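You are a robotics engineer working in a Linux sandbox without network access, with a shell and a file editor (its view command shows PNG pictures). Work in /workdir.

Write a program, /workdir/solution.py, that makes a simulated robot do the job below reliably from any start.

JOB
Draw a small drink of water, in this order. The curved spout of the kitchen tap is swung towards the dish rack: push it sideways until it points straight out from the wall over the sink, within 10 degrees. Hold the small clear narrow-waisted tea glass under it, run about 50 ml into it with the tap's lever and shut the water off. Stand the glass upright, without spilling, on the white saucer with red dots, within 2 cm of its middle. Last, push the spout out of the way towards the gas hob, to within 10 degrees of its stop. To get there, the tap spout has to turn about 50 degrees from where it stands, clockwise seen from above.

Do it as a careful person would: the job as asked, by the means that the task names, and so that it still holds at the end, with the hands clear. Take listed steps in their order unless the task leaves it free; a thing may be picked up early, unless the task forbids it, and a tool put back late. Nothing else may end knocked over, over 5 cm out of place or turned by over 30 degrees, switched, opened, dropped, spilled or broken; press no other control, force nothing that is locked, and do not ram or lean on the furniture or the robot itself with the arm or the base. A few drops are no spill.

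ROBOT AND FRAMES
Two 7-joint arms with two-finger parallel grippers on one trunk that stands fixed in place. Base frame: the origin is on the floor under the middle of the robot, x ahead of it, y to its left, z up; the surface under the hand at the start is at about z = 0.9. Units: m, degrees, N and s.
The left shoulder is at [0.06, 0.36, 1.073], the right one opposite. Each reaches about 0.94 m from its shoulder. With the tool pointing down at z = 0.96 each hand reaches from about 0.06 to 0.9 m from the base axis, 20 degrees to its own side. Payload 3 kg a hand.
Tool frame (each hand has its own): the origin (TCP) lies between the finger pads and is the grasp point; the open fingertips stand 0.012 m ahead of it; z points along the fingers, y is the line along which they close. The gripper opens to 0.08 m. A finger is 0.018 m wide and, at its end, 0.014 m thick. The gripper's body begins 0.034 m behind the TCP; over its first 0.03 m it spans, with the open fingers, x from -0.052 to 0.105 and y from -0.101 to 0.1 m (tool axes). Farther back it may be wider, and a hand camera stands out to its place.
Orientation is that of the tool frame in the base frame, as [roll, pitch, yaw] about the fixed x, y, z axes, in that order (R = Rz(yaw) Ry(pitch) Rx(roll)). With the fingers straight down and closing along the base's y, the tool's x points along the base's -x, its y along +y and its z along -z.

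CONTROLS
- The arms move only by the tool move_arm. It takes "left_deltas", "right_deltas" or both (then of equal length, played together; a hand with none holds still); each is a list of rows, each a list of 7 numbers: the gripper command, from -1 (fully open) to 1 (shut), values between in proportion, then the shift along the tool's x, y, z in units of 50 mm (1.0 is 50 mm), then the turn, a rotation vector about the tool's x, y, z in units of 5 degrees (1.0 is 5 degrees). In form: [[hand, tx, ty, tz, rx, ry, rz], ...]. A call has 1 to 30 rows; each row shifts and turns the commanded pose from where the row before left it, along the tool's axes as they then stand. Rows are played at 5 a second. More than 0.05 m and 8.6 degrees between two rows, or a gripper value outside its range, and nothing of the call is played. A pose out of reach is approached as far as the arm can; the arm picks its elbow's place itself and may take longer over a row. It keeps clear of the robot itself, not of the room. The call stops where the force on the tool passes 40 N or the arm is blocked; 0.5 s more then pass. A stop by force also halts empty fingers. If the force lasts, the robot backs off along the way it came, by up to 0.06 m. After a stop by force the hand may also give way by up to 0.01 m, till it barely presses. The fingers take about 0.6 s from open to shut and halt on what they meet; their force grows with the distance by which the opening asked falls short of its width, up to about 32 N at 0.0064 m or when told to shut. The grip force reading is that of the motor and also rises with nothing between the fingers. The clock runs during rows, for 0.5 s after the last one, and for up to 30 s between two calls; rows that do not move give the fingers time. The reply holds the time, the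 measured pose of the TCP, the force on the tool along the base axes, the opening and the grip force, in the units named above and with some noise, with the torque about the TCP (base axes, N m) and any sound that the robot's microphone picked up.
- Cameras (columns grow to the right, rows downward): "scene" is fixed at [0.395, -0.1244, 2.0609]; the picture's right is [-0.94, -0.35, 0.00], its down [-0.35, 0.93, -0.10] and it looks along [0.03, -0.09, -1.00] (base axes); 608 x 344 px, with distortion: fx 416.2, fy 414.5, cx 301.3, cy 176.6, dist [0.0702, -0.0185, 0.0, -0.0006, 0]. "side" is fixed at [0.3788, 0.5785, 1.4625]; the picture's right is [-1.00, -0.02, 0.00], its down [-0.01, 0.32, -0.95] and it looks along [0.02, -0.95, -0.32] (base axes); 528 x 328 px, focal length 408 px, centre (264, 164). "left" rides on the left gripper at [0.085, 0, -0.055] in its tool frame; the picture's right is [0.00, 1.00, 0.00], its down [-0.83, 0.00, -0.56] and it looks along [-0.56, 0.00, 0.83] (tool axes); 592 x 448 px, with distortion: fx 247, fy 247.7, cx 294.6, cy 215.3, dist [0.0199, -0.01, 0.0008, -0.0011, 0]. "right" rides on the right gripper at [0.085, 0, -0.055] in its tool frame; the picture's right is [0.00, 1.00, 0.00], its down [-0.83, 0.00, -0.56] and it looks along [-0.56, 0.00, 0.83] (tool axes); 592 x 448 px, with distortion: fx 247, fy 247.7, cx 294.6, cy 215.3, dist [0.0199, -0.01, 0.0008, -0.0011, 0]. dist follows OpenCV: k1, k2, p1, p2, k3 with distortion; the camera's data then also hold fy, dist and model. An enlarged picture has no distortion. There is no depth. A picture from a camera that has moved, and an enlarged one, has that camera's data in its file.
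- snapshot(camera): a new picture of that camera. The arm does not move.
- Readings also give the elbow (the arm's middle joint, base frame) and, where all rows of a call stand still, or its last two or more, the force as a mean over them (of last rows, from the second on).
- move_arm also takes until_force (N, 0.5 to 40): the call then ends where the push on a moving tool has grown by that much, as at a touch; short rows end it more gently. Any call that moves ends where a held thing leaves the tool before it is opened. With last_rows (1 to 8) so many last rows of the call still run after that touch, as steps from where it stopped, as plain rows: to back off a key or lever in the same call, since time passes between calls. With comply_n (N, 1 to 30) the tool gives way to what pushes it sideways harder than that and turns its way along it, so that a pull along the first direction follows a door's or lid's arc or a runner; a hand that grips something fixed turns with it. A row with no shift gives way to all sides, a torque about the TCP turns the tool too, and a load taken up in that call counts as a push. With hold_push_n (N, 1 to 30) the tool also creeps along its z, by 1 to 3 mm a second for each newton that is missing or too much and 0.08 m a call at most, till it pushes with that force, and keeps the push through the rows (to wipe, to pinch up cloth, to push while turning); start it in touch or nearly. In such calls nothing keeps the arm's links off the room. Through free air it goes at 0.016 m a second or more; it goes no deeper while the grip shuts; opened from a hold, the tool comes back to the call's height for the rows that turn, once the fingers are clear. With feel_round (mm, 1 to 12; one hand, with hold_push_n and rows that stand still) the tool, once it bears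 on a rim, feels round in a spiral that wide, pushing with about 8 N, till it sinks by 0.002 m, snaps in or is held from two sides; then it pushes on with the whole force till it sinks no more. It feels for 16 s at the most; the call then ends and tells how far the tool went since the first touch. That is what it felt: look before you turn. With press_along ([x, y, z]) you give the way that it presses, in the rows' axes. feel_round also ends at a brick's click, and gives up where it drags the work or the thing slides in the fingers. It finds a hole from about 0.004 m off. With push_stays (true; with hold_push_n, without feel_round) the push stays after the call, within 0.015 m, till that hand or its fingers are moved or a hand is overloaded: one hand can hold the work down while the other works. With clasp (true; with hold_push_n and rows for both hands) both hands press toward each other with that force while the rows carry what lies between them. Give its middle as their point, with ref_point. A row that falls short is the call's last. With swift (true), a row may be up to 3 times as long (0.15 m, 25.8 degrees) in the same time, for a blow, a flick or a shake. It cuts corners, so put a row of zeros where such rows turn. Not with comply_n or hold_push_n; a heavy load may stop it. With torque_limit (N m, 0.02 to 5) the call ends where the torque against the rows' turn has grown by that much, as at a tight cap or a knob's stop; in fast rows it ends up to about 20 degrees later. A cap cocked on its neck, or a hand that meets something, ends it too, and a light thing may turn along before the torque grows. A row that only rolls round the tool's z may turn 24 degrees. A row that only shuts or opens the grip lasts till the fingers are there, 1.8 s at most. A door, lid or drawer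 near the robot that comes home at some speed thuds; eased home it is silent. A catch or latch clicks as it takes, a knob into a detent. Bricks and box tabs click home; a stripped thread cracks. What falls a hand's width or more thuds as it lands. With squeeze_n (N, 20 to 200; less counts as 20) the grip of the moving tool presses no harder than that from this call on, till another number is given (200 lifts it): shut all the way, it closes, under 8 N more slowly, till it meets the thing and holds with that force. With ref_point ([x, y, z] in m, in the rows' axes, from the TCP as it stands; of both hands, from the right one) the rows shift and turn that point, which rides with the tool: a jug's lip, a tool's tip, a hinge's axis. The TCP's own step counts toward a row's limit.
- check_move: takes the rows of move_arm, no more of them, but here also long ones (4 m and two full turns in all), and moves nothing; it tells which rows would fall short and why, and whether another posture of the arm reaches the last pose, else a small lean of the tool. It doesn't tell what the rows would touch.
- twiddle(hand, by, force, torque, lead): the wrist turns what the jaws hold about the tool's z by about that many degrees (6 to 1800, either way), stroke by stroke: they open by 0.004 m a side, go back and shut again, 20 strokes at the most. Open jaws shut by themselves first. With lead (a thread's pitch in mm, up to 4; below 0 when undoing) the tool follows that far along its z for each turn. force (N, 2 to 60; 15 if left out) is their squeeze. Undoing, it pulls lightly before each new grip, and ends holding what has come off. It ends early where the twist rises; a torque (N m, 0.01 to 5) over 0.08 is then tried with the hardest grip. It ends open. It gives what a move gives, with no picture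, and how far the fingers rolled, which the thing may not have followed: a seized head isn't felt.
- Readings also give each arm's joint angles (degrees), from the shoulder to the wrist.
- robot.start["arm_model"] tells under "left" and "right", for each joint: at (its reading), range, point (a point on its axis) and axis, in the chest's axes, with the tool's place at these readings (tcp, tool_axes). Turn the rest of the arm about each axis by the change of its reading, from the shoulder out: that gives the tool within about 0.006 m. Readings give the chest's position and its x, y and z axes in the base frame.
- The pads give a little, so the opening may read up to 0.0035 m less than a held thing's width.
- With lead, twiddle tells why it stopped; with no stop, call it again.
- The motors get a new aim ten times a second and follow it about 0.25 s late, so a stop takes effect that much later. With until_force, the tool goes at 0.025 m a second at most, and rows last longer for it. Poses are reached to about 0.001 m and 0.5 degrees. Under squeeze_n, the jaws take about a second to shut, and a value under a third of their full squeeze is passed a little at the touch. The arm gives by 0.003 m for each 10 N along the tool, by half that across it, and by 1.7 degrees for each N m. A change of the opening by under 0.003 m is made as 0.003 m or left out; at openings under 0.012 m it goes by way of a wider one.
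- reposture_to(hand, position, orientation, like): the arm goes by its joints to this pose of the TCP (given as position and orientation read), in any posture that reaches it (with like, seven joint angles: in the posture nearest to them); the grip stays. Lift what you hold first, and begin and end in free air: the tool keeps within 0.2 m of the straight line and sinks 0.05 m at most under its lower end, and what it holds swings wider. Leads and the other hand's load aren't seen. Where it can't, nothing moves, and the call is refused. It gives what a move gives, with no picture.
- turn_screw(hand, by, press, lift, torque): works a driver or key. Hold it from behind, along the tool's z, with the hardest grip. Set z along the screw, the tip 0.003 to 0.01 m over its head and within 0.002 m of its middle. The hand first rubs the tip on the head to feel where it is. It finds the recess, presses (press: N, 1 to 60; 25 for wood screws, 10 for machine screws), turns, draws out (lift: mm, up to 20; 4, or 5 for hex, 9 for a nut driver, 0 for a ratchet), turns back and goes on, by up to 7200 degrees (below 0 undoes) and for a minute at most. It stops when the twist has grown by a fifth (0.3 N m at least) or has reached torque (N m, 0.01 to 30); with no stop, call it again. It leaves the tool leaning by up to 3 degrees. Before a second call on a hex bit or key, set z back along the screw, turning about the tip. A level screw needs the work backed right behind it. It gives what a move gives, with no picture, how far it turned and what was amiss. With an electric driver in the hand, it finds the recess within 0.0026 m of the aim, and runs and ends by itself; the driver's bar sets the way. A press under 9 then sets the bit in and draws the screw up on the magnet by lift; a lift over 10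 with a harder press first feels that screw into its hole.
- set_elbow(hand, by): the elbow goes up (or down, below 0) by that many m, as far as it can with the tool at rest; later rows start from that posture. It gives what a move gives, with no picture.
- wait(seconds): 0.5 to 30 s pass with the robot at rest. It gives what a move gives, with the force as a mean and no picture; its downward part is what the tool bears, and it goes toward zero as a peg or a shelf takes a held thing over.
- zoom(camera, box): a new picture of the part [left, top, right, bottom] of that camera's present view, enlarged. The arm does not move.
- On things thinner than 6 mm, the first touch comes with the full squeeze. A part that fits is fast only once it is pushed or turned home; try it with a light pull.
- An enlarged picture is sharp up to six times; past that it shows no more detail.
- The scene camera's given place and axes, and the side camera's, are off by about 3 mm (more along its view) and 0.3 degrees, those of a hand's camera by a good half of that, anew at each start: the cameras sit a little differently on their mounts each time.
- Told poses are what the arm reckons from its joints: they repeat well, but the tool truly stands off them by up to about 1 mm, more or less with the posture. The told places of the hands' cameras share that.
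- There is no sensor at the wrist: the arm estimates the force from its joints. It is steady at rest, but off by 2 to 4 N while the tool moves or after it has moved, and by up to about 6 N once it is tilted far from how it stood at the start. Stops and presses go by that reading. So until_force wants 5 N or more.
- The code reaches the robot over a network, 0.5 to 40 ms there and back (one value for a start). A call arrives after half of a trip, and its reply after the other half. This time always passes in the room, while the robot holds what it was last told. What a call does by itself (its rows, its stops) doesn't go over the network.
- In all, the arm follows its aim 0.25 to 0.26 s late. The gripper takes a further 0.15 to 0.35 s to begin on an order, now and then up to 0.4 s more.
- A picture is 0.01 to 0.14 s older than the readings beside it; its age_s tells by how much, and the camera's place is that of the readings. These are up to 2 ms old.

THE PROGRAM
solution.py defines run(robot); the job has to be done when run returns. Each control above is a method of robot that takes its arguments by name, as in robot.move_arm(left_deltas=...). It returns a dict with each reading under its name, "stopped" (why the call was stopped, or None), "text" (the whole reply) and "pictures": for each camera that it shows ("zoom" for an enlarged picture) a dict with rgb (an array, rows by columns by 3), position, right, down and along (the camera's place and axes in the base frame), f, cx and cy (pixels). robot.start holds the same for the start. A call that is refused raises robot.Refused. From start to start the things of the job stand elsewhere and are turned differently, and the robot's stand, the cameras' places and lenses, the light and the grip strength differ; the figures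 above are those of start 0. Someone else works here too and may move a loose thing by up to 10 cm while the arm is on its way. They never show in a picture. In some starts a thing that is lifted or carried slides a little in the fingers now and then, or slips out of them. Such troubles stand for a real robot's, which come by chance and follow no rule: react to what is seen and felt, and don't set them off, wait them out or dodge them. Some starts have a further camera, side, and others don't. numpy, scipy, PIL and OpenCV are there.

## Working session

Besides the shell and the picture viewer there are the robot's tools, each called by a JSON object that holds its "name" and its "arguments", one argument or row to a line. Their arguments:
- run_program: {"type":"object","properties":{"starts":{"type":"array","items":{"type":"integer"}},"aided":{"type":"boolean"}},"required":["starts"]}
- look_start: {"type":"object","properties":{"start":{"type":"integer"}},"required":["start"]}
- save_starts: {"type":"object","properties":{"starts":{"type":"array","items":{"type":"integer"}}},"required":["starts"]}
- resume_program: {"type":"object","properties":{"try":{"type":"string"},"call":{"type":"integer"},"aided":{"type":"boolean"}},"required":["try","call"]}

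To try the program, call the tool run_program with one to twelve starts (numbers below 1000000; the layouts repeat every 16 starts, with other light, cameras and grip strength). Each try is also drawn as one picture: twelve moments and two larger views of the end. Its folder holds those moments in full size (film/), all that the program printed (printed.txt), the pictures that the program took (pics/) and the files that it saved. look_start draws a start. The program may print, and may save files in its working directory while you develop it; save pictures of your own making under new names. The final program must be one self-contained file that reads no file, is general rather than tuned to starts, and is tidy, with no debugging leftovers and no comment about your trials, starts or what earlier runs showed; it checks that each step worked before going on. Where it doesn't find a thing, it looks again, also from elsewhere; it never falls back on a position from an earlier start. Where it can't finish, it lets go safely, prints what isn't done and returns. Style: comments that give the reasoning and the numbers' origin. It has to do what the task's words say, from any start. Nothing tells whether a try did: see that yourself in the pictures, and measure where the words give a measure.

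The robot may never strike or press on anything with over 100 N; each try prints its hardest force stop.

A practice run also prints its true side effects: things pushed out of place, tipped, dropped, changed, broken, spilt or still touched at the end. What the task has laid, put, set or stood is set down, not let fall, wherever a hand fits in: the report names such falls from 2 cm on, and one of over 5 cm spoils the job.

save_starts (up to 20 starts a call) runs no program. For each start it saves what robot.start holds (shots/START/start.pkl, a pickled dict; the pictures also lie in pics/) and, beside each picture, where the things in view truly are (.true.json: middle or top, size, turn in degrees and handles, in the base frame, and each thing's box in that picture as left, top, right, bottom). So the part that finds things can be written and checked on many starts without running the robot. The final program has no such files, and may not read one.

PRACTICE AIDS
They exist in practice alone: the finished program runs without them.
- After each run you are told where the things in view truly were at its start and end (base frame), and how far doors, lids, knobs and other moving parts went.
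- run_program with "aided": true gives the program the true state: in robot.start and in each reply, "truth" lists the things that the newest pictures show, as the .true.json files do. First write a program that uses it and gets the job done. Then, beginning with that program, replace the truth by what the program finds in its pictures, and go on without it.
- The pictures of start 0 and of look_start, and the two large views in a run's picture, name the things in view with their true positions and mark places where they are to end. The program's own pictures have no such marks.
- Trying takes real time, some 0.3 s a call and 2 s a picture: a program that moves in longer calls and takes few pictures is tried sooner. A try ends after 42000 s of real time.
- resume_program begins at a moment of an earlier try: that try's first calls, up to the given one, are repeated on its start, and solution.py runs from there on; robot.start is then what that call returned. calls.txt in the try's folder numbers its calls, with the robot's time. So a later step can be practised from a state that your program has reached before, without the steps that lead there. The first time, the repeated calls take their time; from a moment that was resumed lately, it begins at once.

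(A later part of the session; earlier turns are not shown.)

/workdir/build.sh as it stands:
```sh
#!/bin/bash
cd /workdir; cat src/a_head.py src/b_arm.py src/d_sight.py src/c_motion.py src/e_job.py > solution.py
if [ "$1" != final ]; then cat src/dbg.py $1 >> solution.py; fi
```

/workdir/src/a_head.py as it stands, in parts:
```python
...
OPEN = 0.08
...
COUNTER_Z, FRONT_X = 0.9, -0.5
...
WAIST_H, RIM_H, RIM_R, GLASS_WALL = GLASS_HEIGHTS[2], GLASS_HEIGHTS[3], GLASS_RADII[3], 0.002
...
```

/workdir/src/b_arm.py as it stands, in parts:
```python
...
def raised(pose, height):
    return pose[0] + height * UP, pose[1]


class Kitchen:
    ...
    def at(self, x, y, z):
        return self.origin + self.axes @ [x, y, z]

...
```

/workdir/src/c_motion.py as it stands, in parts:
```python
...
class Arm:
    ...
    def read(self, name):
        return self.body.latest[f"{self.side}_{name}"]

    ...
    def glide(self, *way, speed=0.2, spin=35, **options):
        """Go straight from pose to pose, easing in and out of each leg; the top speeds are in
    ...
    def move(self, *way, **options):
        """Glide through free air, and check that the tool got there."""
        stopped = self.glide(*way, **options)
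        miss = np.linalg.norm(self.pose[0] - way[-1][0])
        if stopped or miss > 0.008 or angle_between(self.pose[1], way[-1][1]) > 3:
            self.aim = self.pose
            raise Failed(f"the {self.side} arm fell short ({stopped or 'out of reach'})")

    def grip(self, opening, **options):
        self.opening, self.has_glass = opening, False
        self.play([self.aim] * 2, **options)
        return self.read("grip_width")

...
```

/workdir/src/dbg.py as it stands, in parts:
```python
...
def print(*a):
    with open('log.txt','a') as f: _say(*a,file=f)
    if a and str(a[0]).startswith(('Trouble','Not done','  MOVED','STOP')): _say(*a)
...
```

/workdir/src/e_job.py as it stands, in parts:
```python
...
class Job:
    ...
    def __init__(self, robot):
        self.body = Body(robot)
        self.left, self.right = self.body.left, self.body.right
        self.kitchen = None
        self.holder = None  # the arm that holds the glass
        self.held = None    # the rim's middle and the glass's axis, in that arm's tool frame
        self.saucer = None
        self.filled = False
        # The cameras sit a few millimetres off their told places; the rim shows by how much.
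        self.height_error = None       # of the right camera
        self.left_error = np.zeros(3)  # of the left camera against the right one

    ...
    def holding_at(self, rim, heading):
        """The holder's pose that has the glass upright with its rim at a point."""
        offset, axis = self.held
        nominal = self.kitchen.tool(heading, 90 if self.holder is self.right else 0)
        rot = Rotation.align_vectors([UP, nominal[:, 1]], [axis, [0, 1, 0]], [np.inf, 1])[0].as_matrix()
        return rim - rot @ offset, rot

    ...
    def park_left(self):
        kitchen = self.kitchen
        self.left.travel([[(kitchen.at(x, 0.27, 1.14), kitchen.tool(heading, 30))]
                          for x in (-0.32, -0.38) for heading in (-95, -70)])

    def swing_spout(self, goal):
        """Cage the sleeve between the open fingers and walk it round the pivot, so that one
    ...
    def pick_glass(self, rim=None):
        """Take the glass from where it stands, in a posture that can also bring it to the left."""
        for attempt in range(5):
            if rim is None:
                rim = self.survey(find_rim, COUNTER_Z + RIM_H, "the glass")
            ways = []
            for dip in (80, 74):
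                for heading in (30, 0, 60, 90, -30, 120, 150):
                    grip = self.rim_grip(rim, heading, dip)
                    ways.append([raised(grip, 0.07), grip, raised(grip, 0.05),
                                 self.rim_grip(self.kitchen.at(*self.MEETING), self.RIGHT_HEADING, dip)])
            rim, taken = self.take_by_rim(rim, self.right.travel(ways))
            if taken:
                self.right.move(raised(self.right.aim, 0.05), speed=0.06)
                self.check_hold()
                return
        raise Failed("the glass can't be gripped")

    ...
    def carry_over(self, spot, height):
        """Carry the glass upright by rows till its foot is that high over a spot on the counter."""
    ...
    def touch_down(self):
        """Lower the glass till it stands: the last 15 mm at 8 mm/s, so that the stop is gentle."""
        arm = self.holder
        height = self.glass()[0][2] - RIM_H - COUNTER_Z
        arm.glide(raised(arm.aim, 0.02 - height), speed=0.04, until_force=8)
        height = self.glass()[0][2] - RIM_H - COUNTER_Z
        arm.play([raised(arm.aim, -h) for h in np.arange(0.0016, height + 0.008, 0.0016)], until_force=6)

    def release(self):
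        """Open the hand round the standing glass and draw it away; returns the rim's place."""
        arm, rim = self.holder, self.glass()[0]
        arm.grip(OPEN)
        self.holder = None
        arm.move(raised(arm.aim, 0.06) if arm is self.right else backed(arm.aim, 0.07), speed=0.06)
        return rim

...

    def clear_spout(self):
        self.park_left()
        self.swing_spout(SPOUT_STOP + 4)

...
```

```bash
cd /workdir && cat src/d_sight.py src/dbg.py x_pour.py
```

```text
# ---------------------------------------------------------------- seeing

def circle(count):
    """Unit vectors all round the level."""
    angles = np.arange(count) * 2 * np.pi / count
    return np.c_[np.cos(angles), np.sin(angles), np.zeros(count)]


class Picture:
    """A picture with its camera. The kitchen is mostly grey, so dividing by the median colour
    takes out the camera's brightness and colour cast."""

    def __init__(self, data):
        rgb = np.asarray(data["rgb"], np.float32) + 1
        self.rgb = rgb / np.median(rgb[::4, ::4], axis=(0, 1)).astype(np.float32)
        self.grey = self.rgb.mean(2)
        self.place = np.array(data["position"], float)
        self.axes = np.array([data["right"], data["down"], data["along"]], float)
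        self.lens = np.array([[data["f"], 0, data["cx"] - 0.5],
                              [0, data.get("fy") or data["f"], data["cy"] - 0.5], [0, 0, 1]])
        self.dist = np.zeros(5) if data.get("dist") is None else np.array(data["dist"], float)

    def project(self, points):
        """Pixels (..., 2) of points (..., 3); what is out of the lens's field gets -1."""
        x, y, z = np.moveaxis((points - self.place) @ self.axes.T, -1, 0)
        x, y = x / np.maximum(z, 1e-6), y / np.maximum(z, 1e-6)
        k1, k2, p1, p2, k3 = self.dist
        r2 = x * x + y * y
        scale = 1 + r2 * (k1 + r2 * (k2 + r2 * k3))
        bent = np.stack([x * scale + 2 * p1 * x * y + p2 * (r2 + 2 * x * x),
                         y * scale + 2 * p2 * x * y + p1 * (r2 + 2 * y * y)], -1)
        return np.where((r2 < 3.5)[..., None], bent * np.diag(self.lens)[:2] + self.lens[:2, 2], -1)

    def rays(self, pixels):
        flat = cv2.undistortPoints(np.array(pixels, float).reshape(-1, 1, 2), self.lens, self.dist)[:, 0]
        rays = np.c_[flat, np.ones(len(flat))] @ self.axes
        return rays / np.linalg.norm(rays, axis=1, keepdims=True)

    def on_level(self, pixels, z):
        rays = self.rays(pixels)
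        return self.place + rays * (z - self.place[2]) / np.minimum(rays[:, 2:], -1e-6)

    def sample(self, image, points, outside=0.0):
        """The values of an image of this picture's size at a grid of points (rows, columns, 3)."""
        return cv2.remap(image, self.project(points).astype(np.float32), None, cv2.INTER_LINEAR,
                         borderValue=(outside,) * 4)

    def tint(self, red, green, blue):
        """A weighted sum of the colours, as a share of the brightness (damped in the dark)."""
        return self.rgb @ np.float32([red, green, blue]) / (self.grey + 0.3)


def level_grid(middle, half, step, z):
    """Points of a level square; rows run along x and columns along y."""
    offsets = np.arange(-half, half + step / 2, step)
    x, y = np.meshgrid(middle[0] + offsets, middle[1] + offsets, indexing="ij")
    return np.dstack([x, y, np.full(x.shape, z)])


def ring_kernel(radius, step):
    """A soft ring that sums to one, and the outward directions on it."""
    offsets = level_grid((0, 0), (round(radius / step) + 3) * step, step, 0)
    distance = np.linalg.norm(offsets, axis=2)
    ring = np.exp(-((distance - radius) / step) ** 2 / 2)
    return np.float32(ring / ring.sum()), np.float32(offsets / np.maximum(distance, step)[..., None])


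def find_yaw(pictures):
    """The kitchen's yaw: most level lines in it (sill, hob, rack, counter) run along or across
    the wall. A level line's direction doesn't depend on its height."""
    angles, weights = [], []
    for picture in pictures:
        # The hand's own straight edges fill the picture's lowest 40%.
        top = np.uint8(np.clip(picture.grey[:int(0.6 * len(picture.grey))] * 110, 0, 255))
        lines = cv2.createLineSegmentDetector().detect(top)[0]
        if lines is not None:
            first, second = lines[:, 0, :2], lines[:, 0, 2:]
            normals = np.cross(picture.rays(first), picture.rays(second))
            angles += list(np.degrees(np.arctan2(normals[:, 1], normals[:, 0])))
            weights += list(np.minimum(np.linalg.norm(first - second, axis=1), 120) ** 2)
    if not angles:
        return None
    yaws = np.arange(-45, 45, 0.05)
    off = (np.array(angles) - yaws[:, None] + 45) % 90 - 45
    return yaws[(np.exp(-(off / 0.7) ** 2 / 2) @ weights).argmax()]


def find_sink(pictures):
    """The middle of the round sink, whose wall is darker than the counter; None if unseen."""
    step = 0.004
    grid = level_grid((0.55, 0), 0.75, step, SINK_Z)
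    ring, outward = ring_kernel(SINK_R, step)
    shades = [np.log(cv2.GaussianBlur(picture.grey, (0, 0), 0.8)) for picture in pictures]
    votes = 0
    for picture, shade in zip(pictures, shades):
        slope = np.nan_to_num(np.gradient(picture.sample(shade, grid, np.nan)))
        slope /= np.hypot(*slope) + 0.02  # a faint edge counts nearly as much as a strong one
        votes += sum(cv2.filter2D(slope[i], -1, ring * outward[..., i]) for i in (0, 1))
    middle = grid[np.unravel_index(votes.argmax(), votes.shape)]
    # Refine on the steepest brightening along 90 spokes.
    spokes, radii, edge = circle(90), SINK_R + np.arange(-0.012, 0.012, 0.0005), []
    for picture, shade in zip(pictures, shades):
        points = middle + radii[:, None] * spokes[:, None]
        rise = np.nan_to_num(np.gradient(picture.sample(shade, points, np.nan), axis=1))
        rise = cv2.blur(rise, (5, 1))
        edge += [row[r.argmax(), :2] for row, r in zip(points, rise) if r.max() > 0.005]
    if len(edge) < 30:
        return None
    fit = least_squares(lambda c: np.linalg.norm(edge - c, axis=1) - SINK_R, middle[:2],
                        loss="cauchy", f_scale=0.001)
    return fit.x if (np.abs(fit.fun) < 0.003).sum() >= 30 else None


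def find_spout(picture, kitchen):
    """The spout's angle: where the mint sleeve fills its outline best. None if unseen."""
    mint = np.float32((picture.tint(-1, 1, 0) > 0.1) & (picture.tint(-1, 0, 1) > 0)
                      & (picture.tint(0, 1, -1) > 0.03))
    angles = np.arange(-70, 80, 0.25)
    axis = np.array([[kitchen.on_spout(a, reach, z) for reach, z in np.linspace(*SLEEVE, 9)[1:-1]]
                     for a in angles])
    across = np.cross(axis - picture.place, (axis[:, -1] - axis[:, 0])[:, None])
    across /= np.linalg.norm(across, axis=2, keepdims=True)
    # The weight falls off to the sides, so that the best angle is the one that centres the sleeve.
    shares = np.linspace(-1.3, 1.3, 14)
    weights = np.cos(shares / 1.4 * np.pi / 2)
    filled = sum(w * picture.sample(mint, axis + s * SLEEVE_R * across).mean(1)
                 for s, w in zip(shares, weights)) / weights.sum()
    best = filled.max()
    return angles[filled > 0.9 * best].mean() if best > 0.5 else None


def gold_lines(picture):
    """How much each pixel lies on a thin golden line; wide yellow or brown things drop out."""
    gold = np.minimum(picture.tint(0, 1, -1), picture.tint(0.7, 0, -0.7))
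    width = int(picture.lens[0, 0] / 22) | 1  # the gilding's 2 mm at 0.045 m, its nearest
    return cv2.morphologyEx(cv2.GaussianBlur(gold, (0, 0), 0.6), cv2.MORPH_TOPHAT, np.ones((width, width)))


def find_rim(picture, near, within):
    """The middle of the glass's gilt rim on the level of a point near it. None if unseen."""
    step = 0.001
    grid = level_grid(near, within + RIM_R, step, near[2])
    gold = np.clip(picture.sample(gold_lines(picture), grid) / 0.1, 0, 1)
    # A ring of gold with none just inside or outside it.
    on, inside, outside = (cv2.filter2D(gold, -1, ring_kernel(RIM_R + d, step)[0]) for d in (0, -0.007, 0.007))
    score = on - (inside + outside) / 2
    best = np.unravel_index(score.argmax(), score.shape)
    find_rim.score = score[best]
    return grid[best] if score[best] > 0.2 else None


def fit_rim(picture, middle):
    """The rim's middle and the glass's axis in space, from a close picture and a guess at the
    middle: the rim's known size gives its distance, and its oval gives its tilt. None if unseen."""
    pixels = np.argwhere(gold_lines(picture) > 0.12)[:, ::-1]
    if len(pixels) < 40:
        return None
    gold, ring = KDTree(pixels), RIM_R * circle(600)

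    def lean(x):
        return Rotation.from_rotvec([*x[3:] / RIM_R, 0])

    def outline(x):
        return picture.project(middle + x[:3] + lean(x).apply(ring))

    def misses(x, close):
        """From the gold to the outline and back, which also holds when the rim is seen edge-on."""
        line = outline(x)
        return np.r_[KDTree(line).query(close)[0], gold.query(line[::6])[0]]

    x = np.zeros(5)
    pixels_per_m = picture.lens[0, 0] / ((middle - picture.place) @ picture.axes[2])
    for gate in np.array([0.012, 0.005, 0.002]) * pixels_per_m:
        close = pixels[KDTree(outline(x)).query(pixels)[0] < gate]
        if len(close) < 40:
            return None
        x = least_squares(misses, x, args=(close,), loss="soft_l1", f_scale=gate / 4, x_scale=0.002,
                          ftol=1e-4, max_nfev=20).x
    fit_rim.score = (gold.query(outline(x))[0] < 2).mean()
    likely = np.linalg.norm(x[:3]) < 0.03 and lean(x).magnitude() < np.radians(30)
    return (middle + x[:3], lean(x).apply(UP)) if likely and fit_rim.score > 0.6 else None


def find_saucer(picture, near, within):
    """The saucer's middle, from the ring of six red dots on it. None if unseen."""
    red = np.uint8(picture.tint(1, -1, 0) > 0.22)
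    _, _, stats, pixels = cv2.connectedComponentsWithStats(red)
    if len(pixels) < 4:
        return None
    dots = picture.on_level(pixels[1:], DOTS_Z)
    # A dot is about 0.01 m across; the red jar and the spoons are far larger.
    sizes = np.sqrt(stats[1:, 4]) * ((dots - picture.place) @ picture.axes[2]) / picture.lens[0, 0]
    dots = dots[(sizes > 0.003) & (sizes < 0.016) & (np.abs(dots - near).max(1) < within + DOTS_R), :2]
    best = []
    for first in dots:
        for second in dots[np.abs(np.linalg.norm(dots - first, axis=1) - DOTS_R) < 0.005]:
            # Two neighbours on a ring of six form an even triangle with its middle.
            middle = first + turn(UP, 60)[:2, :2] @ (second - first)
            ring = np.array([middle + turn(UP, a)[:2, :2] @ (first - middle) for a in range(0, 360, 60)])
            on_ring = dots[np.linalg.norm(dots[:, None] - ring, axis=2).min(1) < 0.006]
            if len(on_ring) > len(best):
                best, guess = on_ring, middle
    find_saucer.score = len(best)
    if len(best) < 4:
        return None
    fit = least_squares(lambda c: np.linalg.norm(best - c, axis=1) - DOTS_R, guess)
    find_saucer.r = np.linalg.norm(best - fit.x, axis=1).mean()
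    return np.array([*fit.x, COUNTER_Z])


def unroll_glass(picture, rim, axis):
    """The near half of the glass's inner wall: a row for each of LEVELS, a column each 2 degrees."""
    foot = rim - RIM_H * axis
    side = np.cross(axis, picture.place - foot)
    side /= np.linalg.norm(side)
    angles = np.radians(np.arange(-50, 51, 2))[:, None]
    spokes = np.cos(angles) * np.cross(side, axis) + np.sin(angles) * side
    radii = np.interp(LEVELS, GLASS_HEIGHTS, GLASS_RADII) - GLASS_WALL
    points = foot + LEVELS[:, None, None] * axis + radii[:, None, None] * spokes
    return picture.sample(cv2.GaussianBlur(picture.rgb, (0, 0), 0.7), points, 1.0)


def rising_level(before, after):
    """The water's level from two unrolled views while it rises; None if nothing stirs. Clear water
    hardly shows, but seen from below all that changes lies under the surface's near edge. The
    median round the wall leaves out the stream, drops and glints."""
    gain = np.median(after / before, axis=(0, 1))
    change = np.median(np.abs(after - gain * before).mean(2), axis=1)
    stirred = change > 3 * np.percentile(change, 15) + 0.015
    band = np.nonzero(stirred[2:] & stirred[1:-1] & stirred[:-2])[0]
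    return LEVELS[band[-1] + 2] if len(band) else None


def millilitres(level):
    """What the glass holds up to a level."""
    heights = np.linspace(EMPTY_LEVEL, level, 50)
    radii = np.interp(heights, GLASS_HEIGHTS, GLASS_RADII) - GLASS_WALL
    return GAUGE * 1e6 * np.pi * np.mean(radii ** 2) * (level - EMPTY_LEVEL)


np.set_printoptions(precision=4,suppress=True,linewidth=170)
_call=Body.call
_say=print
def print(*a):
    with open('log.txt','a') as f: _say(*a,file=f)
    if a and str(a[0]).startswith(('Trouble','Not done','  MOVED','STOP')): _say(*a)
TRUTH={}; NOW=[0]
def _logged(self,name,**a):
    r=_call(self,name,**a)
    self.n=getattr(self,'n',0)+1; NOW[0]=r.get('t',NOW[0])
    if self.n==1:
        for t in self.robot.start.get('truth',[]): TRUTH[t['name']]=t
    for t in r.get('truth',[]):
        o=TRUTH.get(t['name'])
        if o and t['name'] not in('tea glass','tap spout','kitchen tap lever','serving spoon','yoghurt tub','blue patterned glass') and np.linalg.norm(np.array(o['centre'])-t['centre'])>0.004: print('  MOVED',t['name'],o['centre'],t['centre'])
        TRUTH[t['name']]=t
    if name in('move_arm','reposture_to'):
        h=a.get('hand') or ('left' if 'left_deltas' in a else 'right')
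        extra=[l for l in r['text'].split('\n') if l and not l.startswith(('left_','right_','chest','t:','stops so','left joints','right joints','stopped'))]
        g=[t for t in r.get('truth',[]) if t['name']=='tea glass']
        print('#%d'%self.n,r['t'],name[:4],h[0],r[h+'_position'],'F',r[h+'_ft_force'],'w',r[h+'_grip_width'],r[h+'_finger_force'],'q',[round(x) for x in r[h+'_joint angles']],('dq %.1f'%np.abs(np.array(a['like'])-r[h+'_joint angles']).max()) if 'like' in a else '',(g[0]['centre'],g[0]['tilt']) if g else '',r['stopped'] or '',extra or '')
        if r['stopped'] and 'as much as was asked' not in r['stopped'] or extra: print('STOP #%d'%self.n,r['stopped'],extra)
    return r
Body.call=_logged
def tr(name):
    for k,t in TRUTH.items():
        if name in k: return t
    return {}
def _wrap(name,show):
    f=globals()[name]
    def g(*a,**k):
        r=f(*a,**k); t=show(r,a)
        if not isinstance(t,str): print('  ',name,str(t).replace('array','').replace('np.float64',''),'%.2f'%getattr(g,'score',0))
        return r
    globals()[name]=g
def _e(v,name,dz=0):
    if v is None: return None
    t=tr(name)
    return (np.round(v,4),'err',np.round((v-t['centre']-[0,0,dz])*1000,1)) if t else np.round(v,4)
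_wrap('fit_rim',lambda r,a:r and (_e(r[0],'tea glass',0.0425),'tilt %.1f'%np.degrees(np.arccos(r[1][2])),tr('tea glass').get('tilt')))
_wrap('find_saucer',lambda r,a:_e(r,'saucer',-0.008))
_wrap('find_spout',lambda r,a:(r,tr('spout').get('now')))
_wrap('rising_level',lambda r,a:(NOW[0],r and float(round(r,4)),r and float(round(millilitres(r),1)),tr('lever').get('now')))
_wrap('find_rim',lambda r,a:_e(r,'tea glass',0.0425) if a[2]<0.02 or a[2]>0.2 else '')
_wrap('find_sink',lambda r,a:r)
_wrap('find_yaw',lambda r,a:r)
for _n in ('find_kitchen','park_left','swing_spout','pick_glass','pass_to_left','fill_glass','pass_to_right','serve','touch_down','release','hover_over_saucer','clear_spout','shut_water'):
    def _mk(n):
        f=getattr(Job,n)
        def g(self,*a,**k):
            print('==',n); return f(self,*a,**k)
        setattr(Job,n,g)
    _mk(_n)

def run(robot):
    job = Job(robot)
    job.find_kitchen(); job.park_left(); job.swing_spout(0); job.pick_glass(); job.pass_to_left(); job.fill_glass()
    k,left,right=job.kitchen,job.left,job.right
    right.travel([[(k.at(-0.45,-0.4,1.19),k.tool(0,90))]])
    rot=left.aim[1]
    left.move((k.at(-0.29,-0.02,left.aim[0][2]),rot),(k.at(-0.29,-0.02,1.08),rot),(k.at(-0.45,0.14,1.10),rot),speed=0.08)
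    left.glide((left.aim[0],rot@turn([0,0,1],-70)),(left.aim[0],rot@turn([0,0,1],-140)),spin=20)
    job.body.call('wait',seconds=4); job.body.look(left)
```

```bash
cd /workdir && cat mock.py runmock.py; ls runs
```

```text
import pickle,numpy as np,json,glob
from scipy.spatial.transform import Rotation
class Mock:
    """kinematics only"""
    class Refused(Exception): pass
    def __init__(s,i,ns,truth=None):
        st=pickle.load(open(f'/workdir/shots/{i}/start.pkl','rb')); s.start=st; s.ns=ns
        th={}
        for f in glob.glob(f'/workdir/shots/{i}/pics/*.true.json'):
            for t in json.load(open(f))['things']: th[t['name']]=t
        s.th=th; st['truth']=list(th.values())
        s.c={h:ns['Chain'](st,h) for h in('left','right')}
        s.q={h:s.c[h].q0.copy() for h in s.c}; s.w={h:0.08 for h in s.c}; s.t=0; s.trace=[]; s.n=0
    def reply(s,stopped=None):
        s.n+=1
        r={'stopped':stopped,'text':'','t':round(s.t,1),'pictures':{}}
        for h in s.c:
            p,R=[x[0] for x in s.c[h].forward(s.q[h][None])[:2]]
            r[h+'_position']=p.round(4).tolist(); r[h+'_orientation']=Rotation.from_matrix(R).as_euler('xyz',degrees=True).round(1).tolist()
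            r[h+'_joint angles']=np.degrees(s.q[h]).round(1).tolist(); r[h+'_grip_width']=s.w[h]; r[h+'_finger_force']=0; r[h+'_ft_force']=[0,0,0]; r[h+'_mean force']=[0,0,0]
        return r
    def move_arm(s,left_deltas=None,right_deltas=None,**k):
        for h,rows in(('left',left_deltas),('right',right_deltas)):
            if not rows: continue
            assert len(rows)<=30
            c=s.c[h];q=s.q[h][None]; p,R=[x[0] for x in c.forward(q)[:2]]
            for r in rows:
                assert np.linalg.norm(r[1:4])<=1.0001 and np.linalg.norm(r[4:])*5<=8.6,r
                p2=p+R@np.array(r[1:4])*0.05; R2=R@Rotation.from_rotvec(np.radians(np.array(r[4:])*5)).as_matrix()
                for pose in s.ns['blend']((p,R),(p2,R2),[.33,.67,1,1,1]): q,e=c.step(q,*pose)
                p,R=p2,R2; s.q[h]=q[0]; s.trace.append((h,'row',dict(s.q)))
            s.w[h]=max(0.04 if rows[-1][0]>0.99 else 0,(1-rows[-1][0])*0.04); s.t+=0.2*len(rows)+.5
        return s.reply()
    def reposture_to(s,hand,position,orientation,like):
        a=s.q[hand]
        for u in np.linspace(0,1,8)[1:]:
            s.q[hand]=a+u*(np.radians(like)-a); s.trace.append((hand,'joint',dict(s.q)))
        s.t+=1.6; return s.reply()
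    def wait(s,seconds): s.t+=seconds; return s.reply()
import sys,time,io,contextlib,traceback
import numpy as np
from mock import Mock
src=''.join(open('src/'+f).read() for f in('a_head.py','b_arm.py','d_sight.py','c_motion.py','e_job.py'))
def trial(i,G=None,S=None,verbose=False):
    ns={}; exec(src,ns); m=Mock(i,ns); th=m.th; UP=ns['UP']
    W={'spout':50.,'rim':np.r_[th['tea glass']['centre'][:2],0.986],'saucer':np.r_[th['tea saucer']['centre'][:2],0.9]}
    T=np.array(th['tap spout']['pivot'][:2])
    if G is not None: W['rim'][:2]=T+G
    if S is not None: W['saucer'][:2]=T+S
    J=ns['Job']; jobs=[]; log=[]
    def fk(s): s.kitchen=s.body.kitchen=ns['Kitchen'](T,0); s.kitchen.spout_angle=50; jobs.append(s)
    J.find_kitchen=fk; ns['Body'].look=lambda s,a:type('P',(),{'place':np.zeros(3)})()
    def spout(p,k):
        if len(log) and log[-1][0]=='spoutpush': W['spout']=log[-1][1]
        return W['spout']
    play=ns['Arm'].play
    def pl(s,poses,**o):
        r=play(s,poses,**o); j=jobs[0]
        if s.side=='right' and abs(s.aim[0][2]-1.11)<1e-6 and abs(np.linalg.norm(s.aim[0][:2]-T)-0.171)<1e-4:
            d=T-s.aim[0][:2]; W['spout']=np.degrees(np.arctan2(d[1],d[0]))
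        if j.holder: W['rim']=j.glass()[0]
        if s.opening==0 and 'comply_n' in o: m.w[s.side]=0.014; s.body.latest=m.reply()
        return r
    ns['Arm'].play=pl
    ns['find_spout']=lambda p,k:W['spout']
    ns['find_rim']=lambda p,n,w:W['rim']; ns['fit_rim']=lambda p,n:(W['rim'],UP); ns['find_saucer']=lambda p,n,w:W['saucer']
    J.run_water=lambda s,*a:None; J.shut_water=lambda s,*a:None
    tv=ns['Arm'].travel; scores=[]
    def tr(s,ways,work='reach'):
        w=tv(s,ways,work); sc=s.rate(s.q[None],w,work)[0]; scores.append('%s%d:%d'%(s.side[0],[x is w for x in ways].index(True),sc*1000)); return w
    ns['Arm'].travel=tr
    t=time.time(); out=io.StringIO()
    try:
        with contextlib.redirect_stdout(out): ns['run'](m)
        res='ok'
    except Exception as e: res=repr(e)+str([f.name for f in traceback.extract_tb(e.__traceback__)][2:])
    txt=[l for l in out.getvalue().split('\n') if 'not done' in l.lower()]
    print(i,G,S,res,txt or '','cpu %.1f'%(time.time()-t),'t %.0f'%m.t,'calls',m.n,' '.join(scores),flush=True)
    return m
if __name__=='__main__':
    for i in map(int,sys.argv[1:]): trial(i)
002_start0
003_start0
004_start0
005_start0
006_start0
007_start0
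008_start0
009_start0
010_start0
011_start0
012_start0
013_start0
015_start0
016_start0
016_start1
016_start2
017_start0
017_start1
017_start2
018_start0
018_start3
019_start0
019_start4
019_start5
```

```bash
cd /workdir && python3 - <<'E'
s=open('src/e_job.py').read()
i=s.index('def run(robot):')
s=s[:i].rstrip('\n')+'''

    def let_go(self):
        """After a failure: stand a glass that is still held on the counter, and open the hands."""
        kitchen, left, right = self.kitchen, self.left, self.right
        if self.holder is right:
            left.grip(OPEN)
            right.glide(raised(right.aim, 0.03), speed=0.05, until_force=12)
            self.carry_over(self.first_place, 0.04)
        elif self.holder is left:
            # Just past the sink's edge, so that the camera still hangs in the sink.
            right.grip(OPEN)
            pose = self.holding_at(kitchen.at(-0.235, -0.24, COUNTER_Z + RIM_H + 0.03), self.LEFT_TOOL[0])
            left.move(pose, speed=0.06)
        if self.holder:
            self.touch_down()
            self.release()


def run(robot):
    job = Job(robot)
    steps = [("find the tap", job.find_kitchen),
             ("swing the spout over the sink", job.centre_spout),
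             ("fill the glass and stand it on the saucer", job.draw_drink),
             ("push the spout towards the hob", job.clear_spout)]
    for index, (_, step) in enumerate(steps):
        try:
            step()
        except (Failed, robot.Refused) as trouble:
            print(f"Not done: {'; '.join(name for name, _ in steps[index:])}. Reason: {trouble}.")
            break
    try:
        job.let_go()
    except (Failed, robot.Refused) as trouble:
        print(f"The glass is still in the hand, as it would fall if let go: {trouble}.")
'''
s=s.replace('''    def clear_spout(self):
''','''    def centre_spout(self):
        self.park_left()
        self.swing_spout(0)

    def clear_spout(self):
''')
s=s.replace('''        self.saucer = None
''','''        self.saucer = None
        self.first_place = None  # where the glass stood, which is free now
''',1)
s=s.replace('''            if taken:
                self.right.move(raised(self.right.aim, 0.05), speed=0.06)
''','''            if taken:
                self.first_place = np.r_[rim[:2], COUNTER_Z]
                self.right.move(raised(self.right.aim, 0.05), speed=0.06)
''',1)
open('src/e_job.py','w').write(s)
E
./build.sh && OMP_NUM_THREADS=1 python3 runmock.py 6 7
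```

```text
6 None None ok  cpu 6.1 t 140 calls 85 l2:33 r2:34 r0:35 r13:33 l0:16 r0:25 r1:35 r2:34 l2:33 r4:34
7 None None ok  cpu 6.5 t 144 calls 87 l1:33 r2:34 r0:35 r5:32 l0:16 r0:25 r1:35 r9:26 l1:33 r4:34
```

{"name": "run_program", "arguments": {
  "starts": [6,7,8,9],
  "aided": true
}}

```text
start 6: the program ran to its end; ended at 181 s after 144 calls; force stops 0; side effects: none; picture: runs/020_start6/film.png
truly, at the start (base frame, m): tap spout middle [0.688, -0.174, 1.117], turned to 50.0 degrees (shut -35.0, open 50.0); tea glass middle [0.291, -0.608, 0.943], turned 163.0 degrees; tea saucer middle [0.469, -0.362, 0.908], turned -15.0 degrees; serving spoon middle [0.58, -0.521, 1.005], turned 119.0 degrees; glass wall cupboard door middle [0.528, -0.321, 1.754], turned to 0.0 degrees (shut 0.0, open 92.0)
truly, at the end (base frame, m): tap spout middle [0.665, -0.055, 1.117], turned to -28.0 degrees (shut -35.0, open 50.0); tea glass middle [0.465, -0.361, 0.948], turned 73.0 degrees; tea saucer middle [0.469, -0.362, 0.908], turned -15.0 degrees; blue dish cloth middle [0.374, 0.217, 0.916], its own corners [[0.287, 0.247, 0.901], [0.335, 0.147, 0.902], [0.454, 0.129, 0.901], [0.414, 0.329, 0.924]], 51% lying open; kitchen tap lever middle [0.694, -0.171, 0.967], turned to -0.0 degrees (shut 0.0, open 48.0); silk posy in foam middle [0.74, 0.16, 1.026], turned -90.0 degrees; soap pump middle [0.75, -0.255, 1.06], slid to -0.0 (shut 0.0, open 0.014); lace pot middle [0.74, 0.158, 0.963], turned -90.0 degrees; washing-up liquid dispenser middle [0.765, -0.255, 0.968], turned -90.0 degrees; sink caddy middle [0.765, -0.3, 0.927], turned -90.0 degrees; jar of pepper paste middle [0.63, -0.4, 0.95], turned -94.0 degrees
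truly, parts that move: tap spout turns from -35 (shut) to 50 (open) degrees: 50 at the start, -28 to 50 on the way, -28 at the end; glass wall cupboard door turns from 0 (shut) to 92 (open) degrees: 0 at the start, 0 to 0 on the way, 0 at the end; front left hob knob turns from 0 (shut) to 160 (open) degrees: 0 at the start, 0 to 0 on the way, 0 at the end; hob spark button slides from 0 (shut) to 3 (open) mm: -0 at the start, -0 to -0 on the way, -0 at the end; back left hob knob turns from 0 (shut) to 160 (open) degrees: 0 at the start, 0 to 0 on the way, 0 at the end; front right hob knob turns from 0 (shut) to 160 (open) degrees: 0 at the start, 0 to 0 on the way, 0 at the end; back right hob knob turns from 0 (shut) to 160 (open) degrees: 0 at the start, 0 to 0 on the way, 0 at the end; soap pump slides from 0 (shut) to 14 (open) mm: -0 at the start, -0 to -0 on the way, -0 at the end

start 7: the program ran to its end; ended at 187 s after 137 calls; force stops 0; side effects: none; picture: runs/020_start7/film.png
truly, at the start (base frame, m): tap spout middle [0.688, -0.224, 1.117], turned to 50.0 degrees (shut -35.0, open 50.0); tea glass middle [0.32, -0.552, 0.943], turned -65.0 degrees; tea saucer middle [0.356, -0.366, 0.908], turned -2.0 degrees; glass wall cupboard door middle [0.528, -0.371, 1.754], turned to 0.0 degrees (shut 0.0, open 92.0)
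truly, at the end (base frame, m): tap spout middle [0.667, -0.102, 1.117], turned to -30.1 degrees (shut -35.0, open 50.0); tea glass middle [0.358, -0.368, 0.948], turned -36.0 degrees; tea saucer middle [0.357, -0.366, 0.908], turned -2.0 degrees; blue dish cloth middle [0.374, 0.167, 0.916], its own corners [[0.287, 0.197, 0.901], [0.335, 0.097, 0.902], [0.454, 0.079, 0.901], [0.414, 0.279, 0.924]], 51% lying open; kitchen tap lever middle [0.694, -0.221, 0.967], turned to -0.0 degrees (shut 0.0, open 48.0); silk posy in foam middle [0.74, 0.11, 1.026], turned -90.0 degrees; lace pot middle [0.74, 0.108, 0.963], turned -90.0 degrees; soap pump middle [0.75, -0.305, 1.06], slid to -0.0 (shut 0.0, open 0.014); washing-up liquid dispenser middle [0.765, -0.305, 0.968], turned -90.0 degrees; sink caddy middle [0.765, -0.35, 0.927], turned -90.0 degrees; jar of pepper paste middle [0.63, -0.45, 0.95], turned -94.0 degrees
truly, parts that move: tap spout turns from -35 (shut) to 50 (open) degrees: 50 at the start, -30.1 to 50 on the way, -30.1 at the end; glass wall cupboard door turns from 0 (shut) to 92 (open) degrees: 0 at the start, 0 to 0 on the way, 0 at the end; front left hob knob turns from 0 (shut) to 160 (open) degrees: 0 at the start, 0 to 0 on the way, 0 at the end; hob spark button slides from 0 (shut) to 3 (open) mm: -0 at the start, -0 to -0 on the way, -0 at the end; back left hob knob turns from 0 (shut) to 160 (open) degrees: 0 at the start, 0 to 0 on the way, 0 at the end; front right hob knob turns from 0 (shut) to 160 (open) degrees: 0 at the start, 0 to 0 on the way, 0 at the end; kitchen tap lever turns from 0 (shut) to 48 (open) degrees: -0 at the start, -0 to 4.6 on the way, -0 at the end; back right hob knob turns from 0 (shut) to 160 (open) degrees: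 0 at the start, 0 to 0 on the way, 0 at the end

start 8: the program ran to its end; ended at 197 s after 146 calls; force stops 0; side effects: none; picture: runs/020_start8/film.png
truly, at the start (base frame, m): tap spout middle [0.688, -0.273, 1.117], turned to 50.0 degrees (shut -35.0, open 50.0); tea glass middle [0.329, -0.559, 0.943], turned -7.0 degrees; tea saucer middle [0.37, -0.413, 0.908], turned 91.0 degrees; glass wall cupboard door middle [0.528, -0.421, 1.754], turned to 0.0 degrees (shut 0.0, open 92.0); blue dish cloth middle [0.374, 0.117, 0.916], its own corners [[0.287, 0.147, 0.901], [0.335, 0.047, 0.902], [0.454, 0.029, 0.901], [0.414, 0.229, 0.924]], 51% lying open
truly, at the end (base frame, m): tap spout middle [0.667, -0.152, 1.117], turned to -29.9 degrees (shut -35.0, open 50.0); tea glass middle [0.376, -0.417, 0.948], turned 29.0 degrees; tea saucer middle [0.37, -0.413, 0.908], turned 91.0 degrees; blue dish cloth middle [0.374, 0.117, 0.916], its own corners [[0.287, 0.147, 0.901], [0.335, 0.047, 0.902], [0.454, 0.029, 0.901], [0.414, 0.229, 0.924]], 51% lying open; kitchen tap lever middle [0.694, -0.27, 0.968], turned to 0.2 degrees (shut 0.0, open 48.0); silk posy in foam middle [0.74, 0.06, 1.026], turned -90.0 degrees; front right hob knob middle [0.605, 0.275, 0.97], turned to 0.0 degrees (shut 0.0, open 160.0); lace pot middle [0.74, 0.058, 0.963], turned -90.0 degrees; soap pump middle [0.75, -0.355, 1.06], slid to -0.0 (shut 0.0, open 0.014); back right hob knob middle [0.69, 0.275, 0.97], turned to 0.0 degrees (shut 0.0, open 160.0); washing-up liquid dispenser middle [0.765, -0.355, 0.968], turned -90.0 degrees; steel soup pot lid middle [0.455, 0.455, 1.089], turned -90.0 degrees; steel soup pot middle [0.455, 0.455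, 1.027], turned -90.0 degrees; sink caddy middle [0.765, -0.4, 0.927], turned -90.0 degrees; hob drawer middle [0.476, 0.279, 0.764], slid to 0.0 (shut 0.0, open 0.379); jar of pepper paste middle [0.63, -0.5, 0.95], turned -94.0 degrees
truly, parts that move: tap spout turns from -35 (shut) to 50 (open) degrees: 50 at the start, -29.9 to 50 on the way, -29.9 at the end; glass wall cupboard door turns from 0 (shut) to 92 (open) degrees: 0 at the start, 0 to 0 on the way, 0 at the end; front left hob knob turns from 0 (shut) to 160 (open) degrees: 0 at the start, 0 to 0 on the way, 0 at the end; hob spark button slides from 0 (shut) to 3 (open) mm: -0 at the start, -0 to -0 on the way, -0 at the end; back left hob knob turns from 0 (shut) to 160 (open) degrees: 0 at the start, 0 to 0 on the way, 0 at the end; front right hob knob turns from 0 (shut) to 160 (open) degrees: 0 at the start, 0 to 0 on the way, 0 at the end; back right hob knob turns from 0 (shut) to 160 (open) degrees: 0 at the start, 0 to 0 on the way, 0 at the end; hob drawer slides from 0 (shut) to 379 (open) mm: 0 at the start, 0 to 0 on the way, 0 at the end

start 9: the program ran to its end; ended at 181 s after 134 calls; force stops 0; side effects: none; picture: runs/020_start9/film.png
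truly, at the start (base frame, m): tap spout middle [0.638, -0.274, 1.117], turned to 50.0 degrees (shut -35.0, open 50.0); tea glass middle [0.475, -0.467, 0.943], turned 73.0 degrees; tea saucer middle [0.332, -0.635, 0.908], turned 101.0 degrees; glass wall cupboard door middle [0.478, -0.421, 1.754], turned to 0.0 degrees (shut 0.0, open 92.0)
truly, at the end (base frame, m): tap spout middle [0.616, -0.153, 1.117], turned to -29.2 degrees (shut -35.0, open 50.0); tea glass middle [0.332, -0.637, 0.948], turned -167.0 degrees; tea saucer middle [0.332, -0.635, 0.908], turned 101.0 degrees; blue dish cloth middle [0.324, 0.117, 0.916], its own corners [[0.237, 0.147, 0.901], [0.285, 0.047, 0.902], [0.404, 0.029, 0.901], [0.364, 0.229, 0.924]], 51% lying open; back left hob knob middle [0.47, 0.275, 0.97], turned to 0.0 degrees (shut 0.0, open 160.0); kitchen tap lever middle [0.644, -0.271, 0.967], turned to -0.0 degrees (shut 0.0, open 48.0); silk posy in foam middle [0.69, 0.06, 1.026], turned -90.0 degrees; front right hob knob middle [0.555, 0.275, 0.97], turned to 0.0 degrees (shut 0.0, open 160.0); lace pot middle [0.69, 0.058, 0.963], turned -90.0 degrees; soap pump middle [0.7, -0.355, 1.06], slid to -0.0 (shut 0.0, open 0.014); back right hob knob middle [0.64, 0.275, 0.97], turned to 0.0 degrees (shut 0.0, open 160.0); washing-up liquid dispenser middle [0.715, -0.355, 0.968], turned -90.0 degrees; sink caddy middle [0.715, -0.4, 0.927], turned -90.0 degrees; jar of pepper paste middle [0.58, -0.5, 0.95], turned -94.0 degrees
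truly, parts that move: tap spout turns from -35 (shut) to 50 (open) degrees: 50 at the start, -29.2 to 50 on the way, -29.2 at the end; glass wall cupboard door turns from 0 (shut) to 92 (open) degrees: 0 at the start, 0 to 0 on the way, 0 at the end; front left hob knob turns from 0 (shut) to 160 (open) degrees: 0 at the start, 0 to 0 on the way, 0 at the end; hob spark button slides from 0 (shut) to 3 (open) mm: -0 at the start, -0 to -0 on the way, -0 at the end; back left hob knob turns from 0 (shut) to 160 (open) degrees: 0 at the start, 0 to 0 on the way, 0 at the end; front right hob knob turns from 0 (shut) to 160 (open) degrees: 0 at the start, 0 to 0 on the way, 0 at the end; back right hob knob turns from 0 (shut) to 160 (open) degrees: 0 at the start, 0 to 0 on the way, 0 at the end; soap pump slides from 0 (shut) to 14 (open) mm: -0 at the start, -0 to -0 on the way, -0 at the end
```

```bash
cd /workdir && ls runs/020_start8; grep -v "repo" runs/020_start8/log.txt | cut -c1-210 | sed -n '/== pick_glass/,/== clear_spout/p' | sed -e "s/ q \[[^]]*\]//"
```

```text
calls.txt
film
film.png
log.txt
pics
printed.txt
solution.py
== pick_glass
#19 33.2 move r [0.3, -0.5972, 1.1899] F [1.5, -1.6, 2.3] w 0.0499 0.0  ([0.329, -0.559, 0.943], 0)  
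   find_rim (([ 0.3296, -0.5594,  0.986 ]), 'err', ([ 0.6, -0.4,  0.5])) 0.47
#23 39.0 move r [0.3298, -0.5597, 1.0484] F [-0.7, -0.4, 0.7] w 0.0499 0.1  ([0.329, -0.559, 0.943], 0)  
#24 40.2 move r [0.3297, -0.5594, 1.0473] F [-0.2, -0.4, 0.6] w 0.08 0.1  ([0.329, -0.559, 0.943], 0)  
   fit_rim None 0.60
#26 41.1 move r [0.3297, -0.5594, 1.0473] F [-0.2, -0.4, 0.6] w 0.08 0.0  ([0.329, -0.559, 0.943], 0)  
#29 44.6 move r [0.2999, -0.5975, 1.1897] F [1.9, -1.3, 0.5] w 0.08 0.1  ([0.329, -0.559, 0.943], 0)  
   find_rim (([ 0.3286, -0.5584,  0.986 ]), 'err', ([-0.4,  0.6,  0.5])) 0.53
#33 49.8 move r [0.3286, -0.5589, 1.0482] F [2.1, -2.1, 2.8] w 0.08 0.1  ([0.329, -0.559, 0.943], 0)  
#34 50.7 move r [0.3286, -0.5588, 1.0482] F [2.1, -2.1, 2.8] w 0.08 0.1  ([0.329, -0.559, 0.943], 0)  
   fit_rim ((([ 0.3274, -0.556 ,  0.9812]), 'err', ([-1.6,  3. , -4.3])), 'tilt 5.4', 0) 0.61
#36 53.5 move r [0.3272, -0.5562, 1.0039] F [1.3, -2.1, 3.0] w 0.08 0.0  ([0.277, -0.63, 0.943], 0)  
   fit_rim None 0.54
#38 55.4 move r [0.3269, -0.5562, 1.0486] F [0.9, -0.6, 2.0] w 0.08 0.1  ([0.277, -0.63, 0.943], 0)  
#41 58.9 move r [0.2992, -0.5972, 1.1901] F [-0.7, -1.4, 0.3] w 0.08 0.0  ([0.277, -0.63, 0.943], 0)  
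   find_rim (([ 0.2776, -0.6284,  0.986 ]), 'err', ([0.6, 1.6, 0.5])) 0.55
#46 65.8 move r [0.2772, -0.6277, 1.048] F [1.3, -2.1, 1.6] w 0.08 0.1  ([0.277, -0.63, 0.943], 0)  
#47 66.7 move r [0.2773, -0.6279, 1.048] F [1.0, -2.4, 1.7] w 0.08 0.1  ([0.277, -0.63, 0.943], 0)  
   fit_rim ((([ 0.2736, -0.6269,  0.9837]), 'err', ([-3.4,  3.1, -1.8])), 'tilt 0.6', 0) 0.96
#49 69.3 move r [0.2737, -0.6264, 1.0056] F [2.5, -0.8, 2.8] w 0.08 0.1  ([0.277, -0.63, 0.943], 0)  
   fit_rim ((([ 0.2739, -0.6268,  0.9841]), 'err', ([-3.1,  3.2, -1.4])), 'tilt 0.6', 0) 0.98
#51 71.3 move r [0.2736, -0.6263, 0.9783] F [2.2, -1.8, 1.9] w 0.08 0.1  ([0.277, -0.63, 0.943], 0)  
   fit_rim ((([ 0.2743, -0.6272,  0.9864]), 'err', ([-2.7,  2.8,  0.9])), 'tilt 0.3', 0) 0.85
#53 73.3 move r [0.2736, -0.6264, 0.9783] F [2.0, -1.8, 1.9] w 0.0515 21.0  ([0.277, -0.63, 0.943], 0)  
#54 75.2 move r [0.2737, -0.6262, 1.0287] F [-0.8, 0.4, 1.3] w 0.0515 21.4  ([0.277, -0.63, 0.994], 0)  
   fit_rim ((([ 0.274 , -0.6276,  1.0366]), 'err', ([-3. ,  2.4,  0.1])), 'tilt 0.5', 0) 0.97
== pass_to_left
#56 81.5 move r [0.4472, -0.2463, 1.0294] F [1.1, 0.2, 0.1] w 0.0515 20.4  ([0.449, -0.251, 0.995], 0)  
   fit_rim ((([ 0.4466, -0.2478,  1.0377]), 'err', ([-1.4,  4.2,  0.2])), 'tilt 0.4', 0) 0.87
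#58 82.4 move r [0.4469, -0.2465, 1.0295] F [0.9, 0.3, 0.3] w 0.0515 21.6  ([0.448, -0.252, 0.995], 0)  
#59 83.3 move l [0.4309, 0.0722, 1.1403] F [1.9, -1.3, 2.3] w 0.08 0.0  ([0.448, -0.252, 0.995], 0)  
#62 87.1 move l [0.4543, -0.1493, 1.0172] F [2.4, 0.3, 3.5] w 0.08 0.1  ([0.448, -0.251, 0.995], 0)  
   fit_rim ((([ 0.4466, -0.2478,  1.0375]), 'err', ([-1.4,  3.2,  0. ])), 'tilt 0.5', 0) 0.88
#64 89.0 move l [0.45, -0.208, 1.0069] F [2.6, 2.1, 2.1] w 0.08 0.1  ([0.448, -0.251, 0.995], 0)  
   find_rim (([ 0.4494, -0.248 ,  1.0375]), 'err', ([1.4, 3. , 0. ])) 0.27
#66 91.9 move l [0.4464, -0.247, 1.0005] F [2.1, 1.3, 1.5] w 0.08 0.1  ([0.448, -0.251, 0.995], 0)  
#67 93.4 move l [0.4477, -0.2469, 1.0002] F [4.9, 1.9, 2.0] w 0.0381 21.0  ([0.448, -0.251, 0.994], 0)  
#68 94.7 move r [0.4472, -0.2463, 1.0297] F [0.0, 0.0, 0.3] w 0.08 0.1  ([0.446, -0.252, 0.994], 0)  
#69 96.5 move r [0.4462, -0.2465, 1.0892] F [-0.1, -1.0, 0.4] w 0.08 0.1  ([0.446, -0.252, 0.994], 0)  
   fit_rim ((([ 0.4449, -0.2475,  1.0354]), 'err', ([-1.1,  4.5, -1.1])), 'tilt 0.6', 0) 0.75
#71 98.3 move r [0.416, -0.3761, 1.1091] F [2.1, -1.3, -0.3] w 0.08 0.1  ([0.446, -0.252, 0.994], 0)  
== fill_glass
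#72 102.8 move l [0.5692, -0.1989, 0.986] F [1.9, 1.0, 2.9] w 0.0381 20.5  ([0.569, -0.203, 0.98], 1)  
#73 104.4 move r [0.4158, -0.3761, 1.1092] F [1.8, -1.4, 0.2] w 0.04 0.1  ([0.569, -0.203, 0.98], 1)  
#77 111.5 move r [0.6447, -0.2992, 1.0204] F [1.1, -1.2, 1.1] w 0.04 0.1  ([0.569, -0.203, 0.98], 0)  
#78 114.1 move r [0.6653, -0.2707, 0.9715] F [2.7, -2.1, 2.3] w 0.04 0.0  ([0.569, -0.203, 0.98], 0)  
#79 115.4 move r [0.6655, -0.2725, 0.9712] F [2.9, -4.3, 2.4] w 0.0139 21.1  ([0.569, -0.203, 0.98], 0)  
#80 116.3 move r [0.667, -0.2724, 0.9772] F [0.4, -4.5, 0.0] w 0.0139 21.3  ([0.569, -0.203, 0.98], 0)  
   rising_level (117.4, 0.021, 10.9, 5.3) 0.00
   rising_level (118.5, 0.028, 19.3, 5.3) 0.00
   rising_level (119.6, 0.034, 25.8, 5.3) 0.00
   rising_level (120.7, 0.0395, 31.2, 5.3) 0.00
   rising_level (121.8, 0.047, 37.6, 5.3) 0.00
   rising_level (122.9, 0.053, 42.2, 5.3) 0.00
#94 124.3 move r [0.6655, -0.2724, 0.9712] F [2.8, -4.1, 3.6] w 0.0139 20.8  ([0.569, -0.203, 0.98], 0)  
== shut_water
#95 125.0 move r [0.6655, -0.2724, 0.9712] F [3.6, -4.0, 3.2] w 0.0139 20.8  ([0.569, -0.203, 0.98], 0)  
   rising_level (127.7, None, None, 0.3) 0.00
#100 129.0 move r [0.6655, -0.2713, 0.9705] F [2.2, -1.6, 3.5] w 0.04 0.0  ([0.569, -0.203, 0.98], 0)  
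#101 130.8 move r [0.6437, -0.2992, 1.0188] F [-1.0, -1.3, 0.6] w 0.04 0.0  ([0.569, -0.203, 0.98], 0)  
== pass_to_right
#107 140.1 move r [0.2997, -0.5968, 1.1902] F [0.7, 0.1, 0.8] w 0.04 0.0  ([0.569, -0.203, 0.98], 0)  
   find_saucer (([ 0.3708, -0.4165,  0.9   ]), 'err', ([ 0.8, -3.5, -0. ])) 6.00
#109 144.7 move l [0.4467, -0.2468, 1.0001] F [3.1, -0.1, 1.3] w 0.0381 21.1  ([0.447, -0.251, 0.994], 2)  
#112 149.8 move r [0.4451, -0.248, 1.0887] F [-0.3, -0.5, 2.9] w 0.04 0.1  ([0.447, -0.251, 0.994], 2)  
#113 151.3 move r [0.4451, -0.248, 1.0887] F [0.5, -0.7, 2.8] w 0.08 0.1  ([0.447, -0.251, 0.994], 2)  
   fit_rim ((([ 0.445 , -0.2478,  1.0361]), 'err', ([-2. ,  3.2, -0.4])), 'tilt 2.5', 2) 0.77
#115 153.3 move r [0.4457, -0.248, 1.0601] F [-0.5, -1.0, 2.5] w 0.08 0.1  ([0.447, -0.251, 0.994], 2)  
   fit_rim ((([ 0.4452, -0.248 ,  1.0367]), 'err', ([-1.8,  3. ,  0.2])), 'tilt 2.5', 2) 0.88
#117 155.3 move r [0.4458, -0.248, 1.03] F [-1.0, -0.6, 1.9] w 0.08 0.1  ([0.447, -0.251, 0.994], 2)  
   fit_rim ((([ 0.4452, -0.2486,  1.0373]), 'err', ([-1.8,  2.4,  0.8])), 'tilt 2.5', 2) 0.88
#119 157.5 move r [0.4455, -0.2481, 1.03] F [-1.7, -1.0, 1.6] w 0.0515 20.9  ([0.447, -0.251, 0.994], 2)  
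#120 158.8 move l [0.4468, -0.247, 1.0003] F [2.7, 0.0, 1.5] w 0.08 0.0  ([0.447, -0.251, 0.994], 2)  
#121 161.4 move l [0.4556, -0.1489, 1.0166] F [2.3, 0.3, 2.3] w 0.08 0.1  ([0.447, -0.251, 0.994], 2)  
   fit_rim ((([ 0.4458, -0.2488,  1.037 ]), 'err', ([-1.2,  2.2,  0.5])), 'tilt 2.7', 2) 0.82
== serve
== hover_over_saucer
#123 166.6 move r [0.3699, -0.4163, 1.0294] F [0.6, -0.9, 0.5] w 0.0515 21.5  ([0.375, -0.417, 0.994], 1)  
   fit_rim ((([ 0.3699, -0.4159,  1.0367]), 'err', ([-5.1,  1.1,  0.2])), 'tilt 0.1', 1) 0.89
   find_saucer (([ 0.3684, -0.4158,  0.9   ]), 'err', ([-1.6, -2.8, -0. ])) 5.00
== touch_down
#126 168.9 move r [0.37, -0.4164, 0.9986] F [1.1, -0.8, 1.7] w 0.0515 20.8  ([0.375, -0.417, 0.963], 1)  
#127 171.7 move r [0.3706, -0.4163, 0.9842] F [3.9, -0.7, 2.9] w 0.0515 20.8  ([0.376, -0.417, 0.949], 1) stopped in row 11 (right hand): the force on the tool changed by as
   find_saucer (([ 0.3693, -0.4163,  0.9   ]), 'err', ([-0.7, -3.3, -0. ])) 5.00
== release
#129 173.5 move r [0.3706, -0.4163, 0.9842] F [3.6, -0.8, 2.8] w 0.0794 0.1  ([0.376, -0.417, 0.948], 0)  
#130 175.6 move r [0.3699, -0.4164, 1.0442] F [0.0, -1.7, 1.1] w 0.0794 0.1  ([0.376, -0.417, 0.948], 0)  
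   fit_rim ((([ 0.3703, -0.4163,  0.99  ]), 'err', ([-5.7,  0.7, -0.5])), 'tilt 2.0', 0) 0.83
   find_saucer (([ 0.368 , -0.4159,  0.9   ]), 'err', ([-2. , -2.9, -0. ])) 5.00
== clear_spout
```

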